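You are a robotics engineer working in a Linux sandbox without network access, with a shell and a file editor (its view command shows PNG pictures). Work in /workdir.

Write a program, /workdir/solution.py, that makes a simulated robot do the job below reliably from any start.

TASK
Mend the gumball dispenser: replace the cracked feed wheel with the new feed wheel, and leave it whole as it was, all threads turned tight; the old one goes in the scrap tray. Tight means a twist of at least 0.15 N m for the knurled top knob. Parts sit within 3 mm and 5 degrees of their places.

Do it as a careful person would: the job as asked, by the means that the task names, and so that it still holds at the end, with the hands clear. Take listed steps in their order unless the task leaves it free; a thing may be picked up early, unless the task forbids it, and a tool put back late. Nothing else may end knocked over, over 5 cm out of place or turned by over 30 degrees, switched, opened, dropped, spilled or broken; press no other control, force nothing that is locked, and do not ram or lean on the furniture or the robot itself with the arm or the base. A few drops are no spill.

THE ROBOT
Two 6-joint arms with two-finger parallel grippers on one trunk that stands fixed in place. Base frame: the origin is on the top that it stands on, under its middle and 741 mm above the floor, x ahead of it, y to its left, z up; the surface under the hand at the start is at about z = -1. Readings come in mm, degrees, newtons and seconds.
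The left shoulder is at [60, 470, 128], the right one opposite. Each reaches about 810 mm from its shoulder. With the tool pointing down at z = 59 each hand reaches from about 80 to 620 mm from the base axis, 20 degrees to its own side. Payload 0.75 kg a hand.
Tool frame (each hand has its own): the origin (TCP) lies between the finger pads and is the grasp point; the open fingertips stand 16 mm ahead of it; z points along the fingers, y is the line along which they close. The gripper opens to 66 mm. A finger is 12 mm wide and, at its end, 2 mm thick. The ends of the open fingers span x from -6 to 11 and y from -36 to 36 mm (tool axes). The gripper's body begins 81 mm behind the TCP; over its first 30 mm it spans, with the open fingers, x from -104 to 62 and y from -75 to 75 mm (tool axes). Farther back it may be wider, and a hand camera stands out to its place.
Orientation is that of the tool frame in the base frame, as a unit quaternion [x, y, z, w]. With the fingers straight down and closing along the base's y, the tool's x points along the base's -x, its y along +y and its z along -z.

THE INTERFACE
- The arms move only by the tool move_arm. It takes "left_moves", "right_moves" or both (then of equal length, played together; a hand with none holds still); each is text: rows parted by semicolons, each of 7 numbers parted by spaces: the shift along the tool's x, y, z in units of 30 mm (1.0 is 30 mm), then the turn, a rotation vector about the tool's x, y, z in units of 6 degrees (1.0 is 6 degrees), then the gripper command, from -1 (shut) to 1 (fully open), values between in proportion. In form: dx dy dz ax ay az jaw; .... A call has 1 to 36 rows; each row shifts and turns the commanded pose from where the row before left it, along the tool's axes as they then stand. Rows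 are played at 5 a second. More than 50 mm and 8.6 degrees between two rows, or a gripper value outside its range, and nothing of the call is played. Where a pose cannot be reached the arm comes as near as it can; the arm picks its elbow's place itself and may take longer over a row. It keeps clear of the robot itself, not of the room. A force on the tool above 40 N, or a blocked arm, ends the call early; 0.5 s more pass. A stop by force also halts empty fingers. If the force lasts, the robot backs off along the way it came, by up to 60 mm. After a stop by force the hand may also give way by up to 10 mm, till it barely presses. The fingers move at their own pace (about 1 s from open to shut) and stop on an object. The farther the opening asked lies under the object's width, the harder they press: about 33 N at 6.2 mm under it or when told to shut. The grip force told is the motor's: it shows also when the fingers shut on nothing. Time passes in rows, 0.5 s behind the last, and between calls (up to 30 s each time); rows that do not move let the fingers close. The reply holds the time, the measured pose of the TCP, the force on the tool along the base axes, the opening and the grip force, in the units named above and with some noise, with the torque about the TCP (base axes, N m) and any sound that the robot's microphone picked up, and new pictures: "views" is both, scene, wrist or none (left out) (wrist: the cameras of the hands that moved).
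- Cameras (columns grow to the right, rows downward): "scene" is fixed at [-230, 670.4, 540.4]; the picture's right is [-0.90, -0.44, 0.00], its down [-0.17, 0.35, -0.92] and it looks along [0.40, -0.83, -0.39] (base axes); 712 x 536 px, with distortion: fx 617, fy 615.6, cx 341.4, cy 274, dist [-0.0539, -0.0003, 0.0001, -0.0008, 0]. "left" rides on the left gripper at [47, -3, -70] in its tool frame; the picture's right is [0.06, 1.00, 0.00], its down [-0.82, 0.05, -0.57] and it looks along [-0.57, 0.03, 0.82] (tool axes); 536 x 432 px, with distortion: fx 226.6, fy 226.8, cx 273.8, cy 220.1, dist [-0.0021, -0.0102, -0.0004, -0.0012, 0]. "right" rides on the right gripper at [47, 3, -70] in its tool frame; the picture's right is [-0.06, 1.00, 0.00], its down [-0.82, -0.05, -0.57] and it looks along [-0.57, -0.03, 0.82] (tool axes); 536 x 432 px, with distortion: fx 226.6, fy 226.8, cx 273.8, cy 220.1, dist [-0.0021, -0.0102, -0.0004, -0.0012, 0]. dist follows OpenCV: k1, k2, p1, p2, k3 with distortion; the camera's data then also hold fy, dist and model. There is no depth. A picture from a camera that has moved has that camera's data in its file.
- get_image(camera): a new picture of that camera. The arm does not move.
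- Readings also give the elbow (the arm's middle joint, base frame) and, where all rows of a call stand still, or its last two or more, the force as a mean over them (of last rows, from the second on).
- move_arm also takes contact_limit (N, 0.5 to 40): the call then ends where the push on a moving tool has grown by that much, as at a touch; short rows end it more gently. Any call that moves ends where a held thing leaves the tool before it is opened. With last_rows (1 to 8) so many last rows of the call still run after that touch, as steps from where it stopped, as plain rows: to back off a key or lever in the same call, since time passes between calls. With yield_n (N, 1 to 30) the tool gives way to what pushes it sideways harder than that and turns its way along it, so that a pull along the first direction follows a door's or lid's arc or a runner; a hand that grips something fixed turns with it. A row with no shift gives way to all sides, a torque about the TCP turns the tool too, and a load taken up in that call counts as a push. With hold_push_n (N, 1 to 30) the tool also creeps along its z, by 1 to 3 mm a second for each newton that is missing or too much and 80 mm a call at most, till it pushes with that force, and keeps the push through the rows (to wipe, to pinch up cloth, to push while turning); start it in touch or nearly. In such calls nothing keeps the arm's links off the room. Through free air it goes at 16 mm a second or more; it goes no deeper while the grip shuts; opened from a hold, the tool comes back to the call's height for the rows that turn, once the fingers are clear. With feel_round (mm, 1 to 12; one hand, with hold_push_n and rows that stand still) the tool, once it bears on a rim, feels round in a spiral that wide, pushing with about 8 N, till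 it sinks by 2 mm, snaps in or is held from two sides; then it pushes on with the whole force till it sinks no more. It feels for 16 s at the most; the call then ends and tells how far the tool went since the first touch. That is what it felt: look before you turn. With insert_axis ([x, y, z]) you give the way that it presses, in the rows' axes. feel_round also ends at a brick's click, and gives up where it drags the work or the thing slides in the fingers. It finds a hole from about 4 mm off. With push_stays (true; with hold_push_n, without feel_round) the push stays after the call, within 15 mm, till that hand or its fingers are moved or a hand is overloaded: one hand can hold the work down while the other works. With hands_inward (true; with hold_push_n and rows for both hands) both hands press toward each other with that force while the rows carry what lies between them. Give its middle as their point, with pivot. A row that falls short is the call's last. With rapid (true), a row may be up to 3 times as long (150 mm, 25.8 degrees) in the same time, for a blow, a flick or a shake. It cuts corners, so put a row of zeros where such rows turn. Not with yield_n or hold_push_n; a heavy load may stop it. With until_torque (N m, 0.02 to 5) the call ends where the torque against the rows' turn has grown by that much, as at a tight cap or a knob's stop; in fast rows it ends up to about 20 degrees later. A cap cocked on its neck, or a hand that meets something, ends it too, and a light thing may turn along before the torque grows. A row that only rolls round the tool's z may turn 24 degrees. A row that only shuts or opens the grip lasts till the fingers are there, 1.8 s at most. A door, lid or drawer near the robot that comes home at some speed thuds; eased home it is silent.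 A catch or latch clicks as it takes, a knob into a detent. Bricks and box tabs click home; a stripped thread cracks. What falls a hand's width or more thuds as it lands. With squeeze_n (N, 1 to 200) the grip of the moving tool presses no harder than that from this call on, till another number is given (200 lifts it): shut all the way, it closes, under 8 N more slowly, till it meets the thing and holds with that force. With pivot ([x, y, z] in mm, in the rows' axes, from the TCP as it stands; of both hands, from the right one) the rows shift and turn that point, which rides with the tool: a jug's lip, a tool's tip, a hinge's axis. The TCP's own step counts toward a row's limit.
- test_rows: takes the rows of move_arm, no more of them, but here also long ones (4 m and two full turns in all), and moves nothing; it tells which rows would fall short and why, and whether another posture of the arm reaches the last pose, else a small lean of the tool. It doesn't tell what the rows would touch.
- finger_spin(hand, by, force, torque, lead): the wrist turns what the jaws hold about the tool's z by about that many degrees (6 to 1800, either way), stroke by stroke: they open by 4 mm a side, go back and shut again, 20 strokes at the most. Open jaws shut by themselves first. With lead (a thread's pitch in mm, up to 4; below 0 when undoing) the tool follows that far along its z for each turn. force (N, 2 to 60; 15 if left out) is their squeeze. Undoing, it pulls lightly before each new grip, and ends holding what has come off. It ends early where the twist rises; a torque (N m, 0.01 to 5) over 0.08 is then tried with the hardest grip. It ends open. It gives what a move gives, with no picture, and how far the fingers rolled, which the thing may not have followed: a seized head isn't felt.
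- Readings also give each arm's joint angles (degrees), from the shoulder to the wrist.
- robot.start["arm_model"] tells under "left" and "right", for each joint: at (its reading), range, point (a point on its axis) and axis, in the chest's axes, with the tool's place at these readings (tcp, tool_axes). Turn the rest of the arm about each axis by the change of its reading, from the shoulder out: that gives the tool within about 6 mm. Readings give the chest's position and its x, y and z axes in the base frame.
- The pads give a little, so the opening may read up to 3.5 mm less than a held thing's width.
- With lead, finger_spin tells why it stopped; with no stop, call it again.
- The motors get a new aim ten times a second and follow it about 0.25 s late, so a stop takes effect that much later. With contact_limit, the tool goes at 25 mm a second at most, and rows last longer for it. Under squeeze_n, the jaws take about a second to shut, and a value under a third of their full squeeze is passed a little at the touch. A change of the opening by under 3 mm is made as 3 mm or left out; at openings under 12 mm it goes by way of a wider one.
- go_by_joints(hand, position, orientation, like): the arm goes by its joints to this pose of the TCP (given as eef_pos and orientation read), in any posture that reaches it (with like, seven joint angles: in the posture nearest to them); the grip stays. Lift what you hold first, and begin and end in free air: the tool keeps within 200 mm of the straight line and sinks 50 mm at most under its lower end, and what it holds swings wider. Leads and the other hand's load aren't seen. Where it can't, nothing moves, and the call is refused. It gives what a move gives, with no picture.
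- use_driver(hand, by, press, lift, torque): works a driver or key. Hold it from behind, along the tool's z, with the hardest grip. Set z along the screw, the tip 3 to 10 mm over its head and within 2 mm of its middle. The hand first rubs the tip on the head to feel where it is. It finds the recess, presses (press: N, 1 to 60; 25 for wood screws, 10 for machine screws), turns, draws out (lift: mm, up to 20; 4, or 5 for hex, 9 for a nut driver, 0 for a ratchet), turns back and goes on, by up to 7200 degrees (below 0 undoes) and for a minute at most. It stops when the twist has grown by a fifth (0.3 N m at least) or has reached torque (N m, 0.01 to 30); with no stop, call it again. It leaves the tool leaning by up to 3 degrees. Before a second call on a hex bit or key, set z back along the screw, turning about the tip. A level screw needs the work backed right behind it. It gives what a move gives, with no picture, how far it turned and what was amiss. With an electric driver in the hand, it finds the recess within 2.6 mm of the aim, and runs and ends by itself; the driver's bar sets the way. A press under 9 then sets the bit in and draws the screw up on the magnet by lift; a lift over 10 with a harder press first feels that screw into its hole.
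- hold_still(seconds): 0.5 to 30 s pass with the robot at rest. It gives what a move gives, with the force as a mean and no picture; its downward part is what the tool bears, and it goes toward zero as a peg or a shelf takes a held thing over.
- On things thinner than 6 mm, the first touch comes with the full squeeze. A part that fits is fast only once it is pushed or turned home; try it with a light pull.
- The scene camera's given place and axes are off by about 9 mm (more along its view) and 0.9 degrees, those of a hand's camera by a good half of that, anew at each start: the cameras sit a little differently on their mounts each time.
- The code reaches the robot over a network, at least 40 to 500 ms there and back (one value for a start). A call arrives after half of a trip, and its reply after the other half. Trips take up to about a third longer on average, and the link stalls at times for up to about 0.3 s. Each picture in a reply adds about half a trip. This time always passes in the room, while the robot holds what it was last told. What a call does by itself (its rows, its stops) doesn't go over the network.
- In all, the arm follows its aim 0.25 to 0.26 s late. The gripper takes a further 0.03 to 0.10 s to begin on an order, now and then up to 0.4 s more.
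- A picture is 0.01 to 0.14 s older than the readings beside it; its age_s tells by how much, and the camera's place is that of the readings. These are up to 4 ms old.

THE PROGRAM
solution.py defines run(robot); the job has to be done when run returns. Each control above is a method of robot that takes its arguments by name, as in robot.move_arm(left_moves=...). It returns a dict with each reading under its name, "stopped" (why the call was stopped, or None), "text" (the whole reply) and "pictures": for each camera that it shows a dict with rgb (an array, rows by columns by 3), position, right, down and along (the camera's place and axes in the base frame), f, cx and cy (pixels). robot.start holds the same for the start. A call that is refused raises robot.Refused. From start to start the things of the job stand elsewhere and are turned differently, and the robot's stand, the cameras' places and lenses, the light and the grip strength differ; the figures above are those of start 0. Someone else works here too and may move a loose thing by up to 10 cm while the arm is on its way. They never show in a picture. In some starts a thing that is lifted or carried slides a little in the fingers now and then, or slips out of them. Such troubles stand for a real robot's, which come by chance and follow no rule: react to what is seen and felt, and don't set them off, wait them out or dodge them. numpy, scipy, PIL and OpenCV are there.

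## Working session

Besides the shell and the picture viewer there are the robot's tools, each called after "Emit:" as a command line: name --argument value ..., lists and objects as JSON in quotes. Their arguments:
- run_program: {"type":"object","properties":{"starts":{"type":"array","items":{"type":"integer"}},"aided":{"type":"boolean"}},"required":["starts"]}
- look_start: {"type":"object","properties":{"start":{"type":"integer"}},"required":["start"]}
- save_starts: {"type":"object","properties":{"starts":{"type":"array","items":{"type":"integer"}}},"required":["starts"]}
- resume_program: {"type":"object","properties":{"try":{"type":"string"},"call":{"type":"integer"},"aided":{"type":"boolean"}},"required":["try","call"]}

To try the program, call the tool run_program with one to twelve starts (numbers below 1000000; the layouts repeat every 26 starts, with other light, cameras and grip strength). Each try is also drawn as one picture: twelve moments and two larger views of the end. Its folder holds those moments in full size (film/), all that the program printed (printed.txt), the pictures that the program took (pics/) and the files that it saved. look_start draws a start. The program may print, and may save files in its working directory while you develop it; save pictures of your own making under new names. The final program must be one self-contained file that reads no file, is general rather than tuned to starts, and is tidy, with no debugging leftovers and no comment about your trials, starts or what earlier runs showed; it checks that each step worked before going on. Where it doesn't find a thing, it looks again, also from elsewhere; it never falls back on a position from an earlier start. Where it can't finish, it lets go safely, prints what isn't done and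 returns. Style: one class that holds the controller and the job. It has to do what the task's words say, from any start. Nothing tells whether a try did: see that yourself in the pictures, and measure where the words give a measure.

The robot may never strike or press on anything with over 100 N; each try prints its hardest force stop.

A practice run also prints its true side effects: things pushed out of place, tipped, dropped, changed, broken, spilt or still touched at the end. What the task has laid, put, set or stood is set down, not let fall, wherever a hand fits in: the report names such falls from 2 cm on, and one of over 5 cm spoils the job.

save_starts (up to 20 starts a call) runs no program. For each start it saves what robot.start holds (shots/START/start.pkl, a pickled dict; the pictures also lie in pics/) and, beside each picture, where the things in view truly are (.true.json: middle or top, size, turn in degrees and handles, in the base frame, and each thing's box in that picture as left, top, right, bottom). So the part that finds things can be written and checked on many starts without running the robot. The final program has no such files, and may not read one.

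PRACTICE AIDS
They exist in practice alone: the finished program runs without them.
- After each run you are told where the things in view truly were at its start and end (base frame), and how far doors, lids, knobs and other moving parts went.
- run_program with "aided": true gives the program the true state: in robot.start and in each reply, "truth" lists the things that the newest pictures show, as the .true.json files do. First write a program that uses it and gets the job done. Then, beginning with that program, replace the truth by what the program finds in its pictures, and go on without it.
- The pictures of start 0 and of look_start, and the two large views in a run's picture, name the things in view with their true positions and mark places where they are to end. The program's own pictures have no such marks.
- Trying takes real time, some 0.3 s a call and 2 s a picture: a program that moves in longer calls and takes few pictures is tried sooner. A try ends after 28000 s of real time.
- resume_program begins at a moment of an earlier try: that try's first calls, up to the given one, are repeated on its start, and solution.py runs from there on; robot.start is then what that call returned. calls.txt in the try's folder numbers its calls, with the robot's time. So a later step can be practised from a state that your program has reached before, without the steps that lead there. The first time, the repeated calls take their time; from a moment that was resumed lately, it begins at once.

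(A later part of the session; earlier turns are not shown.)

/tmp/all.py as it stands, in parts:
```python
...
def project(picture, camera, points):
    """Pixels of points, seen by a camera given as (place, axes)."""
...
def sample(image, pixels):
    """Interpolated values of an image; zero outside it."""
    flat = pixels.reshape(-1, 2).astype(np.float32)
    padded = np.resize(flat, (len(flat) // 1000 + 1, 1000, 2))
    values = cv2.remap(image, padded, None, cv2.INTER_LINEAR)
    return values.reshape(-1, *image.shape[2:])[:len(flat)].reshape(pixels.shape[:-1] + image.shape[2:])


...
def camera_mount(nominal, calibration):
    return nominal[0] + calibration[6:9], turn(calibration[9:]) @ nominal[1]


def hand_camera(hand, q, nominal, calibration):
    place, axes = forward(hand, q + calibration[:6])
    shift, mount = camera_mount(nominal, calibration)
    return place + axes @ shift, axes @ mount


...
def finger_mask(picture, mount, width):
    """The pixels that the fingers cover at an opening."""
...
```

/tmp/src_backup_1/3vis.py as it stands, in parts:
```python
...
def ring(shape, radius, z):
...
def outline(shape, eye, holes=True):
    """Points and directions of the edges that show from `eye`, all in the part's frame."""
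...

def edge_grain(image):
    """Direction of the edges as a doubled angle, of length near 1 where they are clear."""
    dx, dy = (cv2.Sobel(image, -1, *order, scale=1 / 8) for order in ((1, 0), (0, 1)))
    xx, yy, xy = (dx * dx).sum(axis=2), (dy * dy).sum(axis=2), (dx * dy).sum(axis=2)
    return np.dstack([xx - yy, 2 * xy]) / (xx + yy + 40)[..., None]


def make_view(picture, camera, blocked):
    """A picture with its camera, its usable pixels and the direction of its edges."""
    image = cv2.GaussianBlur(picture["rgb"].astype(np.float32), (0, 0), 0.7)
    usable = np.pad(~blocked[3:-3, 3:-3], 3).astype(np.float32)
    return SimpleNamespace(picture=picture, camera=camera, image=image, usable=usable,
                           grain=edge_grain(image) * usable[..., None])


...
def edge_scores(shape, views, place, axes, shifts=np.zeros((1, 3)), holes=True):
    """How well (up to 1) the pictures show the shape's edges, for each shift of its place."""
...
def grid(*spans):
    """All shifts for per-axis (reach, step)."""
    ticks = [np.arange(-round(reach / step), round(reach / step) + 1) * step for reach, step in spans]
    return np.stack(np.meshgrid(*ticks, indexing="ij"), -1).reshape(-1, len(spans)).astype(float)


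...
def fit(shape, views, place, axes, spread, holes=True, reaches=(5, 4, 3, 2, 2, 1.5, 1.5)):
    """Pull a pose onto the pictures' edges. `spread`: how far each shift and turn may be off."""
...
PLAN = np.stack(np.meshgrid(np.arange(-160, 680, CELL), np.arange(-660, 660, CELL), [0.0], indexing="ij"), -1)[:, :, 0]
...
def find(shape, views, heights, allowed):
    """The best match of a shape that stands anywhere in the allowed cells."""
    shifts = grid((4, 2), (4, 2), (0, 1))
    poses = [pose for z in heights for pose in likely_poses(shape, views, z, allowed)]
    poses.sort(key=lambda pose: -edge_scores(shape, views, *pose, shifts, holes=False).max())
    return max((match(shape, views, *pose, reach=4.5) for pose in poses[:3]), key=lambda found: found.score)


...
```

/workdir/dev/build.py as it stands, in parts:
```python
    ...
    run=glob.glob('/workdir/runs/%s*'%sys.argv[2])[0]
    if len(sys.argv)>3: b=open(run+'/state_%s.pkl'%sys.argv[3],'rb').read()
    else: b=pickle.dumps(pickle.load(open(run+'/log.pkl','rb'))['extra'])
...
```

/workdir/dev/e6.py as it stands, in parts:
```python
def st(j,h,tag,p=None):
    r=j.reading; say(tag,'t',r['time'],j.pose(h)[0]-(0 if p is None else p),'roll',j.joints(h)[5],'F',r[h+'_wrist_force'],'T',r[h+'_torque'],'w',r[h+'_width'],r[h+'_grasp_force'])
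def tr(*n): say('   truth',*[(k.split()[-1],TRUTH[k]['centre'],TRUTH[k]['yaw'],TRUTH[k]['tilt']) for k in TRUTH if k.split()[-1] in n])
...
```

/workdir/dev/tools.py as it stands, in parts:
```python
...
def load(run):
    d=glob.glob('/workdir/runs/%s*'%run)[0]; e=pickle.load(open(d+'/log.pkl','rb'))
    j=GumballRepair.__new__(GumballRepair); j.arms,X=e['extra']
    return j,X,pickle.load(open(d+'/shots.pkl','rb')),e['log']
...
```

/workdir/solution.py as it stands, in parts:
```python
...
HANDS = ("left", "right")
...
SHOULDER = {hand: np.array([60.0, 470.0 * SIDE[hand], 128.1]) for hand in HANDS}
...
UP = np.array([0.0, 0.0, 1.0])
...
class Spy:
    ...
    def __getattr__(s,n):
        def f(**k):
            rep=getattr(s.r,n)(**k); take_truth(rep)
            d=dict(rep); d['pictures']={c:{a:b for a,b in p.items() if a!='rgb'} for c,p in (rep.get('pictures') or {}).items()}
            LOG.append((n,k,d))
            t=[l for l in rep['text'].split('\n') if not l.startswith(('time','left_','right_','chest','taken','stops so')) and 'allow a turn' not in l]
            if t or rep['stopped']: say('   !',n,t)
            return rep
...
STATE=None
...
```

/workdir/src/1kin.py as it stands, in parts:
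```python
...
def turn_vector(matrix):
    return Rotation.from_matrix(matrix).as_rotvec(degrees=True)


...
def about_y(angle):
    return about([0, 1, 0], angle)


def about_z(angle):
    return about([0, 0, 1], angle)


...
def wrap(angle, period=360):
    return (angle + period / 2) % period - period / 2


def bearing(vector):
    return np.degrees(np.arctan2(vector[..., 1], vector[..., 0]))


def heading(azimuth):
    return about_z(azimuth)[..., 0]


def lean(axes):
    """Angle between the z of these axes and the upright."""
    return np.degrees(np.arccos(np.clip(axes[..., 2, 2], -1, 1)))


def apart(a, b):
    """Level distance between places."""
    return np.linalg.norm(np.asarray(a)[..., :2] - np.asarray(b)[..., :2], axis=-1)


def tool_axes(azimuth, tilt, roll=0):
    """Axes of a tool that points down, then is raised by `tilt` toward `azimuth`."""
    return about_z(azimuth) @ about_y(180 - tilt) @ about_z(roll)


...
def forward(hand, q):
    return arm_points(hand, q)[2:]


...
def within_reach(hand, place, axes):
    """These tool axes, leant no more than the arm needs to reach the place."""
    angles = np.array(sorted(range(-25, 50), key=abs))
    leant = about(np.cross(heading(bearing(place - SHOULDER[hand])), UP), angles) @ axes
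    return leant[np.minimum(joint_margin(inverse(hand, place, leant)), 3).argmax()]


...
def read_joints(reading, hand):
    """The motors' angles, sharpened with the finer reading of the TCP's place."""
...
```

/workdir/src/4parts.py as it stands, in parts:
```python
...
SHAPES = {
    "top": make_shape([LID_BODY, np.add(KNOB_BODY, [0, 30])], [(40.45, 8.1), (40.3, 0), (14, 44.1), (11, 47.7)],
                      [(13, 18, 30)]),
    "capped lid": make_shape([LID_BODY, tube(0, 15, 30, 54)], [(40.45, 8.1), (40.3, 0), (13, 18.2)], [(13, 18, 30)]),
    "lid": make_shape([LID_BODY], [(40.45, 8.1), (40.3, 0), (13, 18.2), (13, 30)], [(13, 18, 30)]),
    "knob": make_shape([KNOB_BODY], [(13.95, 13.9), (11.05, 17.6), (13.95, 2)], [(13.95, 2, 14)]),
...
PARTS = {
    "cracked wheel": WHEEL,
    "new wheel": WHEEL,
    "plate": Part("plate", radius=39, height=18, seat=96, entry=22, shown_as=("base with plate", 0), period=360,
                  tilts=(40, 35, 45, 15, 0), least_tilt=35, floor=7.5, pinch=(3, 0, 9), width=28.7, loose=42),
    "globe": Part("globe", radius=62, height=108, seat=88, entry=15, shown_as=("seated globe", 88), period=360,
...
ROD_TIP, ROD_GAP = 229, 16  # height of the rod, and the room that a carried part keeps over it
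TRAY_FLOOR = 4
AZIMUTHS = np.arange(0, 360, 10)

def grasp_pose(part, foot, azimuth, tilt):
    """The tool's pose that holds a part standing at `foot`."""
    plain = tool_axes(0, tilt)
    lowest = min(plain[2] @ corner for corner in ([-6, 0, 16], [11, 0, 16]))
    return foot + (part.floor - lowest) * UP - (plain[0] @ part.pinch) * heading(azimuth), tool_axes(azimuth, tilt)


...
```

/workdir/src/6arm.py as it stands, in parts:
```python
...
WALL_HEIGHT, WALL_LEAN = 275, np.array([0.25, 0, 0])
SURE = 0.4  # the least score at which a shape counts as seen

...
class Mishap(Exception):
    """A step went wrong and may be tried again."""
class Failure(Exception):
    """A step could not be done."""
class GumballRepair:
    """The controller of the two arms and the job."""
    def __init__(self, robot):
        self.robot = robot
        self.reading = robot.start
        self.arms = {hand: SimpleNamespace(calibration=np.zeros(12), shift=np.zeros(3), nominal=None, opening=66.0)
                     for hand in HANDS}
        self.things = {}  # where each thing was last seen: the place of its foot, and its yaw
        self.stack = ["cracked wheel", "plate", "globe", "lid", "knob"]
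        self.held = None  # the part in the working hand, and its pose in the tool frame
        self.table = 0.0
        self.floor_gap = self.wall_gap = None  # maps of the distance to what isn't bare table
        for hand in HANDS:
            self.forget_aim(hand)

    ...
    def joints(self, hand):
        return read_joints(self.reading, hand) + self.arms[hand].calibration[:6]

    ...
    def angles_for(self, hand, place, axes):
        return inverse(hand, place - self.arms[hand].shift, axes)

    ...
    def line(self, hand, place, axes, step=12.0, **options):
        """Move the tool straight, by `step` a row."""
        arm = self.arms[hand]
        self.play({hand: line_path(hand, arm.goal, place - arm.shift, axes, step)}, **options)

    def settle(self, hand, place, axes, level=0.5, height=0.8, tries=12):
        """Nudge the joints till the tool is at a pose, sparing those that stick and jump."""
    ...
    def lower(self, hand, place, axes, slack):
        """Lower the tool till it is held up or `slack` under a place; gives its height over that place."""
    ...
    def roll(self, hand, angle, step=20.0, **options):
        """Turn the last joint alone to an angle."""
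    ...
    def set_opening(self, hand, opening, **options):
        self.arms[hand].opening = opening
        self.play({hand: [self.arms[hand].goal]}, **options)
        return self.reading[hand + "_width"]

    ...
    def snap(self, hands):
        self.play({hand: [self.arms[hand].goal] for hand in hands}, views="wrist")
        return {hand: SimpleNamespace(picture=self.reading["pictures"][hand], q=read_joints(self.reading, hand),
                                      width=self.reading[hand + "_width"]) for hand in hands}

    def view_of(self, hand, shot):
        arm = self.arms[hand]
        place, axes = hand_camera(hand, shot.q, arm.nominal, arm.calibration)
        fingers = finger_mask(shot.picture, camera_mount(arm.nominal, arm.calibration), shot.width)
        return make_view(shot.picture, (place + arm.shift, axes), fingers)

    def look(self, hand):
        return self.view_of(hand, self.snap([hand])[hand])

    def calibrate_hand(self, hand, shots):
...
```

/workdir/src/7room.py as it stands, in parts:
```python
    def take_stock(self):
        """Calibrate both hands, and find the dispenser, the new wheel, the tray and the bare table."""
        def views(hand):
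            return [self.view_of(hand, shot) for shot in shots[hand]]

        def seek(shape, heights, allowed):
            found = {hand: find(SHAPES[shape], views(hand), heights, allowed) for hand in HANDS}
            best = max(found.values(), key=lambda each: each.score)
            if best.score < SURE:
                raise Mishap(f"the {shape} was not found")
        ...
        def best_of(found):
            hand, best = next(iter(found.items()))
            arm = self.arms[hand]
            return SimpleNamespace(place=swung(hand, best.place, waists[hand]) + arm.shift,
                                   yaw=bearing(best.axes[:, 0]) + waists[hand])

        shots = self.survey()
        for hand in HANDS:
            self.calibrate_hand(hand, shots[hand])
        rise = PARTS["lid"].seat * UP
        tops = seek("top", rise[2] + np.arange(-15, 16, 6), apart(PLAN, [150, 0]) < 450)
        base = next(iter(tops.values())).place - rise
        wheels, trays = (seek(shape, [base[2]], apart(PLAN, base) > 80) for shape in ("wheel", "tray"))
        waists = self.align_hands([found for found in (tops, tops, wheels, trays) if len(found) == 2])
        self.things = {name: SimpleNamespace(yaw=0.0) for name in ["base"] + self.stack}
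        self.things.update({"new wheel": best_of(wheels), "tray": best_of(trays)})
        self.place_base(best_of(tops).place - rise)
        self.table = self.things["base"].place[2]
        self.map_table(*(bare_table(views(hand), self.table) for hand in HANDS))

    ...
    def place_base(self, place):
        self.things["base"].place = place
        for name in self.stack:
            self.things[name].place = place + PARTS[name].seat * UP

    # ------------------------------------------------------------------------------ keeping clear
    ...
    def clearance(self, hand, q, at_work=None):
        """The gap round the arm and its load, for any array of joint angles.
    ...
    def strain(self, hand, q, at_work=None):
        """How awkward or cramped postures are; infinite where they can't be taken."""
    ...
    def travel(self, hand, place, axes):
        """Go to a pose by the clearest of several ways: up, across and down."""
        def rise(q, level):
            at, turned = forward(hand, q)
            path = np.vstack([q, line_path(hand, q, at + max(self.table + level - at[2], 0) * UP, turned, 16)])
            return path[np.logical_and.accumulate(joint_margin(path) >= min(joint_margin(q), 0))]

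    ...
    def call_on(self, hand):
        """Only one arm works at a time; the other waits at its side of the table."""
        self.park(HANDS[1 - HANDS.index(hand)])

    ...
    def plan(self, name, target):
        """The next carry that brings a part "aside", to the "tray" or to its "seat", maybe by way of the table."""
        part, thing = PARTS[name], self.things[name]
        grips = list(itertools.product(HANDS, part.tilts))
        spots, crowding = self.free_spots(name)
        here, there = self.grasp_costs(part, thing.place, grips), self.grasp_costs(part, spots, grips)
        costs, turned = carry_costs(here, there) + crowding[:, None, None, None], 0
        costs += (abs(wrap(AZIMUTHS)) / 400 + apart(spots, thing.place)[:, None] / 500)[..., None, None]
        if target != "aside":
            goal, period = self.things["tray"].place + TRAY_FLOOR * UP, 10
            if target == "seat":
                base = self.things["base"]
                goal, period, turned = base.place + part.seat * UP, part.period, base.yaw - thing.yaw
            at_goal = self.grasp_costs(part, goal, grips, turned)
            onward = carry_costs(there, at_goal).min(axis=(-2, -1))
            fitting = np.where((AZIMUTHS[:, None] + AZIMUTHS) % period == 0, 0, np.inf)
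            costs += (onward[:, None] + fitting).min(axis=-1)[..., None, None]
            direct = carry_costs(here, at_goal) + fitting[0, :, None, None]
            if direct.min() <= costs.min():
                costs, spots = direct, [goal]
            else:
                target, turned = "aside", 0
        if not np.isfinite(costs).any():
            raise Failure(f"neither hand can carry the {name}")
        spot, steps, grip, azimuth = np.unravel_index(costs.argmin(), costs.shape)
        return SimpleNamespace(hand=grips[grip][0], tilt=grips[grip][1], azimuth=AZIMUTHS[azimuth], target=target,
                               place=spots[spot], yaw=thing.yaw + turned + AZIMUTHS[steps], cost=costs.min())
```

View /tmp/m.png

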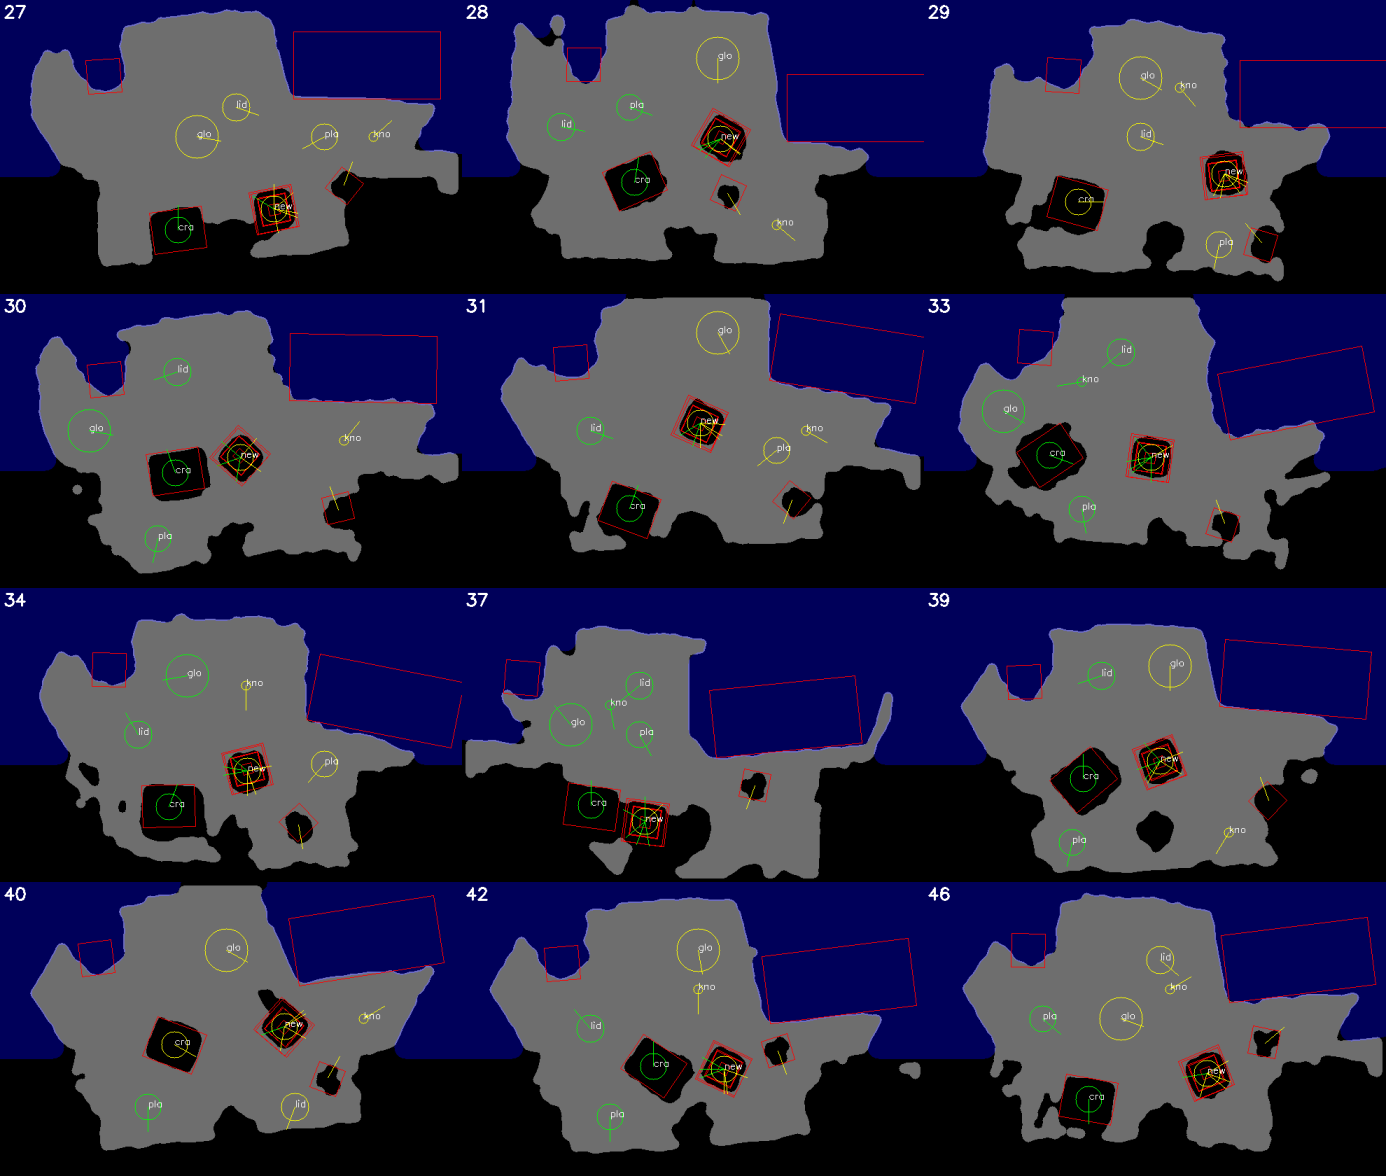

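```bash
cd /workdir && cat > src/8job.py <<'E'
    # ------------------------------------------------------------------------ finding things again

    def looks_of(self, name):
        """The shape that shows where a thing is, and how far that shape lies over the thing's foot."""
        if name == "base" and self.stack:
            shape, height = PARTS[self.stack[-1]].shown_as
            return SHAPES[shape], height * UP
        return SHAPES[PARTS[name].shape if name in PARTS else name], np.zeros(3)

    def locate(self, name, views):
        """Bring a thing's pose up to date; tells whether it is much as it was."""
        thing, (shape, rise) = self.things[name], self.looks_of(name)
        found = match(shape, views, thing.place + rise, about_z(thing.yaw))
        if found.score < SURE:
            found = find(shape, views, [self.table + rise[2]], apart(PLAN, thing.place) < 160)
        if found.score < SURE:
            raise Mishap(f"the {name} is not where it was")
        moved = apart(found.place, thing.place)
        turned = wrap(bearing(found.axes[:, 0]) - thing.yaw, shape.period) if shape.period else 0
        thing.place, thing.yaw = found.place - rise, thing.yaw + turned
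        if name == "base":
            self.place_base(thing.place)
        return moved < 15 and abs(turned) < 10

    def look_round(self, hand, name, place, axes):
        """Views of a thing from both sides of a tool pose, where fingers and load hide the least of it."""
        arm, (shape, rise), views = self.arms[hand], self.looks_of(name), [self.look(hand)]
        mount, origin = camera_mount(arm.nominal, arm.calibration), self.things[name].place + rise
        points = origin + outline(shape, place + axes @ mount[0] - origin, holes=False)[0]
        for side in (-1, 1):
            shifts = grid((90, 30), (30, 30), (25, 25)) + [-30, 90 * side, 0]
            places = place + shifts @ about_z(bearing(axes[:, 1]) - 90).T
            pixels = project(views[0].picture, (places[:, None] + axes @ mount[0], axes @ mount[1]), points)
            costs = (self.strain(hand, self.angles_for(hand, places, axes)) + np.linalg.norm(shifts, axis=1) / 60
                     - 12 * sample(views[0].usable, pixels).mean(axis=1))
            if np.isfinite(costs).any():
                self.travel(hand, places[costs.argmin()], axes)
                views.append(self.look(hand))
        return views[-2:]

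    def gauge(self, hand):
        """Check that the part is still held, and measure how it sits in the fingers."""
        held, part, view = self.held, PARTS[self.held.name], self.look(hand, past_load=False)
        if abs(self.reading[hand + "_width"] - part.width) > 3.5:
            raise Mishap(f"the {held.name} is not held well")
        shape, (place, axes), guesses = SHAPES[part.shape], self.pose(hand), []
        shifts = grid((9, 1.5), (0, 1), (9, 1.5)) @ axes.T
        for pitch in range(-15, 16, 5):
            pivoted = axes @ about_y(pitch)
            pose = place + axes @ part.pinch + pivoted @ (held.place - part.pinch), pivoted @ held.axes
            scores = edge_scores(shape, [view], *pose, shifts) - (np.linalg.norm(shifts, axis=1) + abs(pitch)) / 200
            guesses.append((scores.max(), pose[0] + shifts[scores.argmax()], pose[1]))
        pose = fit(shape, [view], *max(guesses, key=lambda guess: guess[0])[1:], spread=[2, 2, 2, 3, 3, 3])
        if edge_scores(shape, [view], *pose)[0] > 0.25:
            held.place, held.axes = (pose[0] - place) @ axes, axes.T @ pose[1]

    # ------------------------------------------------------------------------------ handling parts

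    def backed_off(self, hand, place, axes, distance):
        place = place - distance * axes[:, 2]
        return place, within_reach(hand, place - self.arms[hand].shift, axes)

    def carrying(self, foot, yaw):
        """The tool's pose at which the held part stands upright at a place."""
        axes = about_z(yaw) @ self.held.axes.T
        return foot - axes @ self.held.place, axes

    def home_yaw(self, name):
        """Wheel and plate line up with the outlet; round parts go back turned as they stood."""
        return self.things["base"].yaw if SHAPES[PARTS[name].shape].period else 0.0

    def reach_for(self, name, hand, azimuth, tilt):
        """Look at a part on the way in and set the open fingers on it; false if it has moved."""
        part, views = PARTS[name], []

        def grasp(distance):
            return self.backed_off(hand, *grasp_pose(part, self.things[name].place, azimuth, tilt), distance)

        self.call_on(hand)
        self.set_opening(hand, 66)
        for go, distance in ((self.travel, HOVER), (self.line, 35)):
            go(hand, *grasp(distance))
            views.append(self.look(hand))
            if not self.locate("base" if name in self.stack else name, views):
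                self.line(hand, *self.backed_off(hand, *self.pose(hand), HOVER - distance))
                return False
        self.set_opening(hand, part.loose)
        self.line(hand, *grasp(8), step=5)
        self.settle(hand, *grasp(8), level=1.5, height=2.5)
        self.line(hand, *grasp(0), step=3, free=False)
        self.settle(hand, *grasp(0), level=0.6, height=1.3)
        if np.linalg.norm(self.pose(hand)[0] - grasp(0)[0]) > 4:
            raise Mishap(f"the fingers did not get to the {name}")
        return True

    def take(self, hand, name):
        """Grip the part that the fingers are at, and lift it clear."""
        part, thing, (place, axes) = PARTS[name], self.things[name], self.pose(hand)
        if abs(self.set_opening(hand, part.firm) - part.width) > 3:
            raise Mishap(f"the fingers missed the {name}")
        self.held = SimpleNamespace(name=name, place=(thing.place - place) @ axes, axes=axes.T @ about_z(thing.yaw))
        lift = 45
        if name in self.stack:
            self.stack.remove(name)
            lift = ROD_TIP + ROD_GAP - part.seat
        self.line(hand, place + lift * UP, axes, step=4, free=False)
        self.gauge(hand)

    def let_go(self, hand):
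        """Open the fingers, note where the part stands, and draw back."""
        held, (place, axes) = self.held, self.pose(hand)
        self.things[held.name] = SimpleNamespace(place=place + axes @ held.place, yaw=bearing(axes @ held.axes[:, 0]))
        self.held = None
        self.set_opening(hand, PARTS[held.name].loose)
        self.line(hand, *self.backed_off(hand, place + 4 * UP, axes, 8), step=4, free=False)
        self.line(hand, *self.backed_off(hand, place, axes, HOVER))
        self.set_opening(hand, 66)

    def put_down(self, hand, foot, yaw):
        self.travel(hand, *self.carrying(foot + 45 * UP, yaw))
        self.gauge(hand)
        place, axes = self.carrying(foot, yaw)
        self.line(hand, place + 14 * UP, axes, step=6)
        self.settle(hand, place + 14 * UP, axes, level=2, height=2.5)
        if abs(self.lower(hand, place, axes, 9)) > 9:
            raise Mishap(f"the {self.held.name} found no footing")
        self.let_go(hand)

    def put_on(self, hand):
        """Lower the held part over the rod to its seat, feeling round for the way in if it is held up."""
        name, part, base = self.held.name, PARTS[self.held.name], self.things["base"]

        def over_base(height, offset=0):
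            return self.carrying(base.place + height * UP + offset, self.home_yaw(name))

        while not self.locate("base", self.look_round(hand, "base", *over_base(ROD_TIP + ROD_GAP))):
            pass
        self.travel(hand, *over_base(ROD_TIP + ROD_GAP))
        for offset in PECKS:
            self.gauge(hand)
            start = over_base(part.seat + part.entry + 7, offset)
            self.line(hand, *start, step=4)
            self.settle(hand, *start, level=0.4, height=2)
            if abs(self.lower(hand, *over_base(part.seat, offset), 5)) < min(part.entry / 2, 4):
                break
            self.line(hand, *start, step=4, free=False)
        else:
            raise Mishap(f"the {name} did not go down to its seat")
        self.stack.append(name)
        self.let_go(hand)
        self.place_base(base.place)

    def bring(self, name, target):
        for _ in range(6):
            move = self.plan(name, target)
            if self.reach_for(name, move.hand, move.azimuth, move.tilt):
                self.take(move.hand, name)
                if move.target == "seat":
                    self.put_on(move.hand)
                else:
                    self.put_down(move.hand, move.place, move.yaw)
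                if move.target == target:
                    return
        raise Failure(f"the {name} could not be moved")

    # ------------------------------------------------------------------------------------ the knob

    def knob_pose(self, hand, roll):
        place = self.things["base"].place + KNOB_GRIP * UP
        return self.backed_off(hand, place, tool_axes(bearing(place - SHOULDER[hand]), 0, roll), 0)

    def go_to_knob(self):
        """Set the nearer hand on the knob; gives it and the ends of the stroke that its wrist has room for."""
        hand = min(HANDS, key=lambda each: apart(self.things["base"].place, SHOULDER[each]))
        while not self.reach_for("knob", hand, bearing(self.things["base"].place - SHOULDER[hand]), 0):
            pass
        ends = []
        for way in (-1, 1):
            rolls = way * np.arange(0, 151, 10)
            postures = np.array([self.angles_for(hand, *self.knob_pose(hand, roll)) for roll in rolls])
            clear = self.clearance(hand, postures, self.things["base"].place) > 10
            ends.append(rolls[np.logical_and.accumulate(clear[1:]).sum()])
        return hand, ends

    def grip_knob(self, hand, roll):
        knob = PARTS["knob"]
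        self.set_opening(hand, knob.loose)
        self.roll(hand, roll)
        self.settle(hand, *self.knob_pose(hand, roll), level=0.7, height=1.5)
        if abs(self.set_opening(hand, knob.firm) - knob.width) > 2:
            raise Mishap("the fingers missed the knob")

    def leave_knob(self, hand):
        self.set_opening(hand, PARTS["knob"].loose)
        self.roll(hand, 0)
        self.line(hand, *self.backed_off(hand, *self.pose(hand), HOVER))

    def unscrew(self):
        hand, (low, high) = self.go_to_knob()
        for _ in range(int(THREAD_TURNS * 360 / (high - low)) + 1):
            self.grip_knob(hand, high)
            self.roll(hand, low, step=15)
        self.leave_knob(hand)

    def mend(self):
        self.take_stock()
        self.unscrew()
        for name in ("knob", "lid", "globe", "plate"):
            self.bring(name, "aside")
        self.bring("cracked wheel", "tray")
        for name in ("new wheel", "plate", "globe", "lid", "knob"):
            self.bring(name, "seat")
E
python3 - <<'E'
s=open('/workdir/src/6arm.py').read()
s=s.replace('''SURE = 0.4 ''','''HOVER = 70  # how far behind a grasp the tool stands to look
# Where to try next when a part does not find its way in.
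PECKS = np.vstack([np.zeros(3), 1.6 * heading(np.array([0, 180, 90, 270])), 3 * heading(np.arange(30, 360, 60))])
SURE = 0.4 ''')
s=s.replace('''    def view_of(self, hand, shot):
        arm = self.arms[hand]
        place, axes = hand_camera(hand, shot.q, arm.nominal, arm.calibration)
        fingers = finger_mask(shot.picture, camera_mount(arm.nominal, arm.calibration), shot.width)
        return make_view(shot.picture, (place + arm.shift, axes), fingers)

    def look(self, hand):
        return self.view_of(hand, self.snap([hand])[hand])
''','''    def view_of(self, hand, shot, load=None):
        arm = self.arms[hand]
        place, axes = hand_camera(hand, shot.q, arm.nominal, arm.calibration)
        mount = camera_mount(arm.nominal, arm.calibration)
        hidden = finger_mask(shot.picture, mount, shot.width)
        if load:
            hidden |= shape_mask(SHAPES[PARTS[load.name].shape], shot.picture, mount, load.place, load.axes)
        return make_view(shot.picture, (place + arm.shift, axes), hidden)

    def look(self, hand, past_load=True):
        return self.view_of(hand, self.snap([hand])[hand], past_load and self.held)
''')
open('/workdir/src/6arm.py','w').write(s)
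s=open('/workdir/src/3vis.py').read()
s=s.replace('''def edge_grain(''','''def shape_mask(shape, picture, camera, place, axes):
    """The pixels that a shape covers, unless it is of glass."""
    mask = np.zeros(picture["rgb"].shape[:2], np.uint8)
    if shape.section.any():
        points = np.vstack([ring(shape, r, z)[0] for r, z in shape.rings])
        cv2.fillConvexPoly(mask, cv2.convexHull(project(picture, camera, place + points @ axes.T).astype(np.int32)), 1)
    return ndimage.binary_dilation(mask, iterations=5)


def edge_grain(''')
open('/workdir/src/3vis.py','w').write(s)
s=open('/workdir/src/4parts.py').read()
s=s.replace('TRAY_FLOOR = 4\n','KNOB_GRIP, THREAD_TURNS = 241, 6.3  # height of the TCP while it turns the knob, and the turns that free it\nTRAY_FLOOR = 4\n')
open('/workdir/src/4parts.py','w').write(s)
s=open('/workdir/src/7room.py').read()
s=s.replace('''            self.things[name].place = place + PARTS[name].seat * UP
''','''            self.things[name] = SimpleNamespace(place=place + PARTS[name].seat * UP, yaw=self.home_yaw(name))
''')
s=s.replace('''        self.things = {name: SimpleNamespace(yaw=0.0) for name in ["base"] + self.stack}
        self.things.update({"new wheel": best_of(wheels), "tray": best_of(trays)})
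''','''        self.things = {"base": SimpleNamespace(yaw=0.0), "new wheel": best_of(wheels), "tray": best_of(trays)}
''')
s=s.replace('''                base = self.things["base"]
                goal, period, turned = base.place + part.seat * UP, part.period, base.yaw - thing.yaw
''','''                goal, period = self.things["base"].place + part.seat * UP, part.period
                turned = self.home_yaw(name) - thing.yaw
''')
open('/workdir/src/7room.py','w').write(s)
E
cat > dev/dbg.py <<'E'


# ---- debug wrapper (dev only)
import pickle, sys, traceback, copy, time as _time
np.set_printoptions(precision=1, suppress=True, linewidth=170)
LOG=[]; OUT=[]; TRUTH={}; DEPTH=[0]; NPIC=[0]; SEEN=[]; JOB=[]
def fmt(x):
    if isinstance(x,(float,np.floating)): return '%.2f'%x
    if isinstance(x,np.ndarray) and x.shape==(3,3): return 'R(y%.0f l%.1f)'%(bearing(x[:,1])-90,min(lean(x),180-lean(x)))
    if isinstance(x,SimpleNamespace): return 'v%s'%getattr(x,'n','') if hasattr(x,'picture') else '{'+' '.join(k+':'+fmt(v) for k,v in vars(x).items())+'}'
    if isinstance(x,(list,tuple)): return '('+' '.join(map(fmt,x))+')'
    return str(x)
def say(*a): OUT.append('[%d] '%len(LOG)+'.'*DEPTH[0]+' '.join(map(fmt,a)))
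def take_truth(rep):
    for t in rep.get('truth') or []:
        if 'centre' in t: TRUTH[t['name']]=t
class Spy:
    def __init__(s,r): s.r=r; s.start=r.start; s.Refused=r.Refused; take_truth(r.start)
    def __getattr__(s,n):
        def f(**k):
            rep=getattr(s.r,n)(**k); take_truth(rep)
            d=dict(rep); d['pictures']={c:{a:b for a,b in p.items() if a!='rgb'} for c,p in (rep.get('pictures') or {}).items()}
            if JOB: d['arms']={h:dict(aim=a.aim,goal=a.goal.copy(),bias=a.bias.copy(),way=a.way.copy(),cal=a.calibration.copy()) for h,a in JOB[0].arms.items()}
            d['stack']=[fr.name for fr in traceback.extract_stack() if fr.name not in ('w','f')][-6:]
            LOG.append((n,k,d))
            t=[l for l in rep['text'].split('\n') if not l.startswith(('time','left_','right_','chest','taken','stops so')) and 'allow a turn' not in l]
            if t or rep['stopped']: say('   !!',n,t,rep['stopped'])
            return rep
        return f
def dump(extra=None):
    pickle.dump(dict(log=LOG,extra=extra),open('log.pkl','wb')); open('out.txt','w').write('\n'.join(OUT)+'\n'); pickle.dump(SEEN,open('seen.pkl','wb'))
def st(j,h,tag,p=None):
    r=j.reading; say(tag,'t',r['time'],j.pose(h)[0]-(0 if p is None else p),'roll',j.joints(h)[5],'lag',j.arms[h].goal[5]-j.joints(h)[5],'F',r[h+'_wrist_force'],'T',r[h+'_torque'],'w',r[h+'_width'],r[h+'_grasp_force'])
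def short(k): return k.split()[0 if 'wheel' in k else -1]
def tr(*n):
    if TRUTH: say('   truth',*[(short(k),np.array(TRUTH[k]['centre']),int(TRUTH[k]['yaw']),TRUTH[k]['tilt']) for k in TRUTH if short(k) in n])
def small(v):
    if not hasattr(v,'small'): v.small=(dict(v.picture,rgb=cv2.imencode('.jpg',v.picture['rgb'],[1,97])[1]),v.camera,np.packbits(v.usable<.5))
    return v.small
def hook(name,before=None,after=None):
    f=getattr(GumballRepair,name,None)
    if f is None: return
    def w(j,*a,**k):
        if before: before(j,*a,**k)
        n=len(LOG); DEPTH[0]+=1
        try: r=f(j,*a,**k)
        except (Mishap,Failure) as e:
            if not hasattr(e,'told'): e.told=1; say('XX',name,repr(e))
            raise
        finally: DEPTH[0]-=1
        if after: after(j,r,len(LOG)-n,*a,**k)
        return r
    setattr(GumballRepair,name,w)
def save_state(j,key):
    d={k:(v.astype(np.int16) if k.endswith('_gap') else v) for k,v in vars(j).items() if k not in ('robot','reading')}
    pickle.dump(d,open('state_%s.pkl'%key,'wb')); say('=== STATE',key,'t',j.reading['time'])
_match=match
def match(shape,views,place,axes,*a,**k):
    r=_match(shape,views,place,axes,*a,**k); nm=[n for n,s in SHAPES.items() if s is shape][0]
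    if len(views)<9: SEEN.append((nm,[small(v) for v in views],r.place,r.axes)); say('match#%d'%(len(SEEN)-1),nm,len(views),'d',r.place-place,'yaw',wrap(bearing(r.axes[:,0])-bearing(axes[:,0]),shape.period or 360),'s',r.score)
    return r
LAST={}
def _looked(j,r,n,*a,**k): LAST['view']=r
def _gauged(j,r,n,h,*a,**k):
    H=j.held; p,R=j.pose(h); nm=PARTS[H.name].shape; pose=p+R@H.place,R@H.axes; SEEN.append((nm,[small(LAST['view'])],*pose))
    say('gauge#%d'%(len(SEEN)-1),H.place,'d',H.place-LAST['held'].place,turn_vector(H.axes@LAST['held'].axes.T),'lean',lean(pose[1]),'s',edge_scores(SHAPES[nm],[LAST['view']],*pose)[0],'w',j.reading[h+'_width'])
hook('look',after=_looked)
hook('gauge',lambda j,*a,**k:LAST.update(held=copy.deepcopy(j.held)),_gauged)
hook('bring',lambda j,n,t:save_state(j,n.split()[0]+'_'+t),lambda j,r,c,n,t:tr('base',n.split()[0]))
hook('unscrew',lambda j:save_state(j,'unscrew'),lambda j,r,c:tr('base','knob','lid'))
hook('tighten',lambda j:save_state(j,'tighten'),lambda j,r,c:tr('base','knob','lid'))
hook('take_stock',after=lambda j,r,n:say('stock',*[(k,j.things[k].place) for k in ('base','new wheel','tray')]))
hook('plan',after=lambda j,r,n,*a:say('plan',r))
hook('settle',after=lambda j,r,n,h,p,R,**k:(n>5 or not r) and say('settle',r,n,j.pose(h)[0]-p))
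def _lowered(j,r,n,h,p,R,*a,**k):
    A=j.arms[h]; E=np.array([forward(h,read_joints(d,h)+A.calibration[:6])[0]-forward(h,d['arms'][h]['goal'])[0] for _,_,d in LOG[len(LOG)-n:]])
    say('lower',r,n,'side',np.hypot(*E[:-2,:2].T).max() if n>2 else 0,'lag',E[:-3,2].max() if n>3 else 0,E[-4:,2],'F',[round(d[h+'_wrist_force'][2]) for _,_,d in LOG[-5:]],'end',j.pose(h)[0]-p)
hook('lower',after=_lowered)
hook('play',lambda j,paths,*a,**k:LAST.update(paths=paths))
def _travelled(j,r,n,h,*a):
    g=j.clearance(h,LAST['paths'][h])
    if g.min()<12: say('travel gaps',g[0],g.min(),g[-1],len(g))
hook('travel',after=_travelled)
for _n in ('reach_for','take','put_on','put_down','locate','look_round','grip_knob','let_go'): hook(_n)
def begin(robot):
    j=GumballRepair(Spy(robot)); JOB.append(j)
    if STATE: vars(j).update(STATE)
    return j
E
cat > dev/e12.py <<'E'
def run(robot):
    j=begin(robot)
    try: j.mend(); save_state(j,'end')
    except Exception: say(traceback.format_exc()[-700:]); save_state(j,'fail')
    finally: dump()
E
python3 dev/build.py e12 && python3 -c "import solution"
```

```text
(no output)
```

Emit:
run_program --starts '[0,31,37]' --aided true

```text
start 0: the program ran to its end; ended at 705 s after 410 calls; force stops 0; side effects: none; picture: runs/014_start0/film.png
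truly, at the start (base frame, mm): red machine base middle [160.0, -12.0, 113.0], turned -114.0 degrees; new feed wheel middle [148.0, -211.0, 14.0], turned 23.0 degrees; brush plate middle [162.0, -13.0, 104.0], turned -114.0 degrees; gumball globe middle [162.0, -13.0, 141.0], turned -114.0 degrees; globe lid middle [162.0, -13.0, 204.0], turned -114.0 degrees; knurled top knob middle [162.0, -13.0, 227.0], turned -114.0 degrees; cracked feed wheel middle [162.0, -13.0, 102.0], turned -114.0 degrees; scrap tray top [202.0, 183.0, 3.0], turned -27.0 degrees; scrap tray middle [202.0, 183.0, 13.0], turned -117.0 degrees; gumball refill jar middle [481.0, 355.0, 64.0], turned -85.0 degrees; leaflet middle [464.0, -333.0, 131.0], turned -85.0 degrees
truly, at the end (base frame, mm): red machine base middle [162.0, -11.0, 113.0], turned -112.0 degrees; new feed wheel middle [164.0, -12.0, 102.0], turned 122.0 degrees; brush plate middle [42.0, 234.0, 8.0], turned -61.0 degrees; gumball globe middle [266.0, -349.0, 53.0], turned -62.0 degrees; globe lid middle [462.0, 124.0, 14.0], turned -112.0 degrees; knurled top knob middle [292.0, 376.0, 8.0], turned 123.0 degrees; cracked feed wheel middle [202.0, 182.0, 18.0], turned -142.0 degrees; scrap tray top [202.0, 183.0, 3.0], turned -27.0 degrees; scrap tray middle [202.0, 183.0, 13.0], turned -117.0 degrees; leaflet middle [464.0, -333.0, 131.0], turned -85.0 degrees

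start 31: the program ran to its end; ended at 585 s after 315 calls; force stops 0; side effects: none; picture: runs/014_start31/film.png
truly, at the start (base frame, mm): red machine base middle [306.0, -23.0, 108.0], turned -24.0 degrees; new feed wheel middle [90.0, -284.0, 9.0], turned -130.0 degrees; brush plate middle [307.0, -21.0, 99.0], turned -24.0 degrees; gumball globe middle [307.0, -21.0, 136.0], turned -24.0 degrees; globe lid middle [307.0, -21.0, 199.0], turned -24.0 degrees; knurled top knob middle [307.0, -21.0, 223.0], turned -24.0 degrees; cracked feed wheel middle [307.0, -21.0, 97.0], turned -24.0 degrees; scrap tray top [61.0, 179.0, -2.0], turned -20.0 degrees; scrap tray middle [61.0, 179.0, 8.0], turned -110.0 degrees; gumball refill jar middle [481.0, 346.0, 59.0], turned -86.0 degrees
truly, at the end (base frame, mm): red machine base middle [306.0, -24.0, 108.0], turned -8.0 degrees; new feed wheel middle [102.0, -230.0, 9.0], turned -133.0 degrees; brush plate middle [234.0, -239.0, 3.0], turned -59.0 degrees; gumball globe middle [566.0, -69.0, 48.0], turned -30.0 degrees; globe lid middle [284.0, 293.0, 9.0], turned 128.0 degrees; knurled top knob middle [290.0, -322.0, 3.0], turned -150.0 degrees; cracked feed wheel middle [60.0, 178.0, 13.0], turned 172.0 degrees; scrap tray top [61.0, 179.0, -2.0], turned -20.0 degrees; gumball refill jar middle [481.0, 346.0, 59.0], turned -86.0 degrees; leaflet middle [493.0, -444.0, 127.0], turned -99.0 degrees

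start 37: the program ran to its end; ended at 744 s after 487 calls; force stops 0; side effects: gum wheel is still touched; picture: runs/014_start37/film.png
truly, at the start (base frame, mm): red machine base middle [5.0, 134.0, 109.0], turned -98.0 degrees; new feed wheel middle [114.0, -179.0, 10.0], turned -12.0 degrees; brush plate middle [8.0, 134.0, 100.0], turned -98.0 degrees; gumball globe middle [8.0, 134.0, 137.0], turned -98.0 degrees; globe lid middle [8.0, 134.0, 200.0], turned -98.0 degrees; knurled top knob middle [8.0, 134.0, 224.0], turned -98.0 degrees; leaflet middle [310.0, -267.0, 128.0], turned -84.0 degrees; gumball refill jar middle [421.0, 487.0, 60.0], turned -94.0 degrees; scrap tray middle [52.0, 287.0, 9.0], turned -98.0 degrees
truly, at the end (base frame, mm): red machine base middle [5.0, 134.0, 109.0], turned -98.0 degrees; new feed wheel middle [10.0, 131.0, 245.0], turned 141.0 degrees; brush plate middle [259.0, 182.0, 4.0], turned -9.0 degrees; globe lid middle [283.0, 322.0, 10.0], turned -102.0 degrees; cracked feed wheel middle [52.0, 286.0, 14.0], turned -111.0 degrees; scrap tray top [52.0, 287.0, -1.0], turned -8.0 degrees; gumball refill jar middle [421.0, 487.0, 60.0], turned -94.0 degrees; scrap tray middle [52.0, 287.0, 9.0], turned -98.0 degrees
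```

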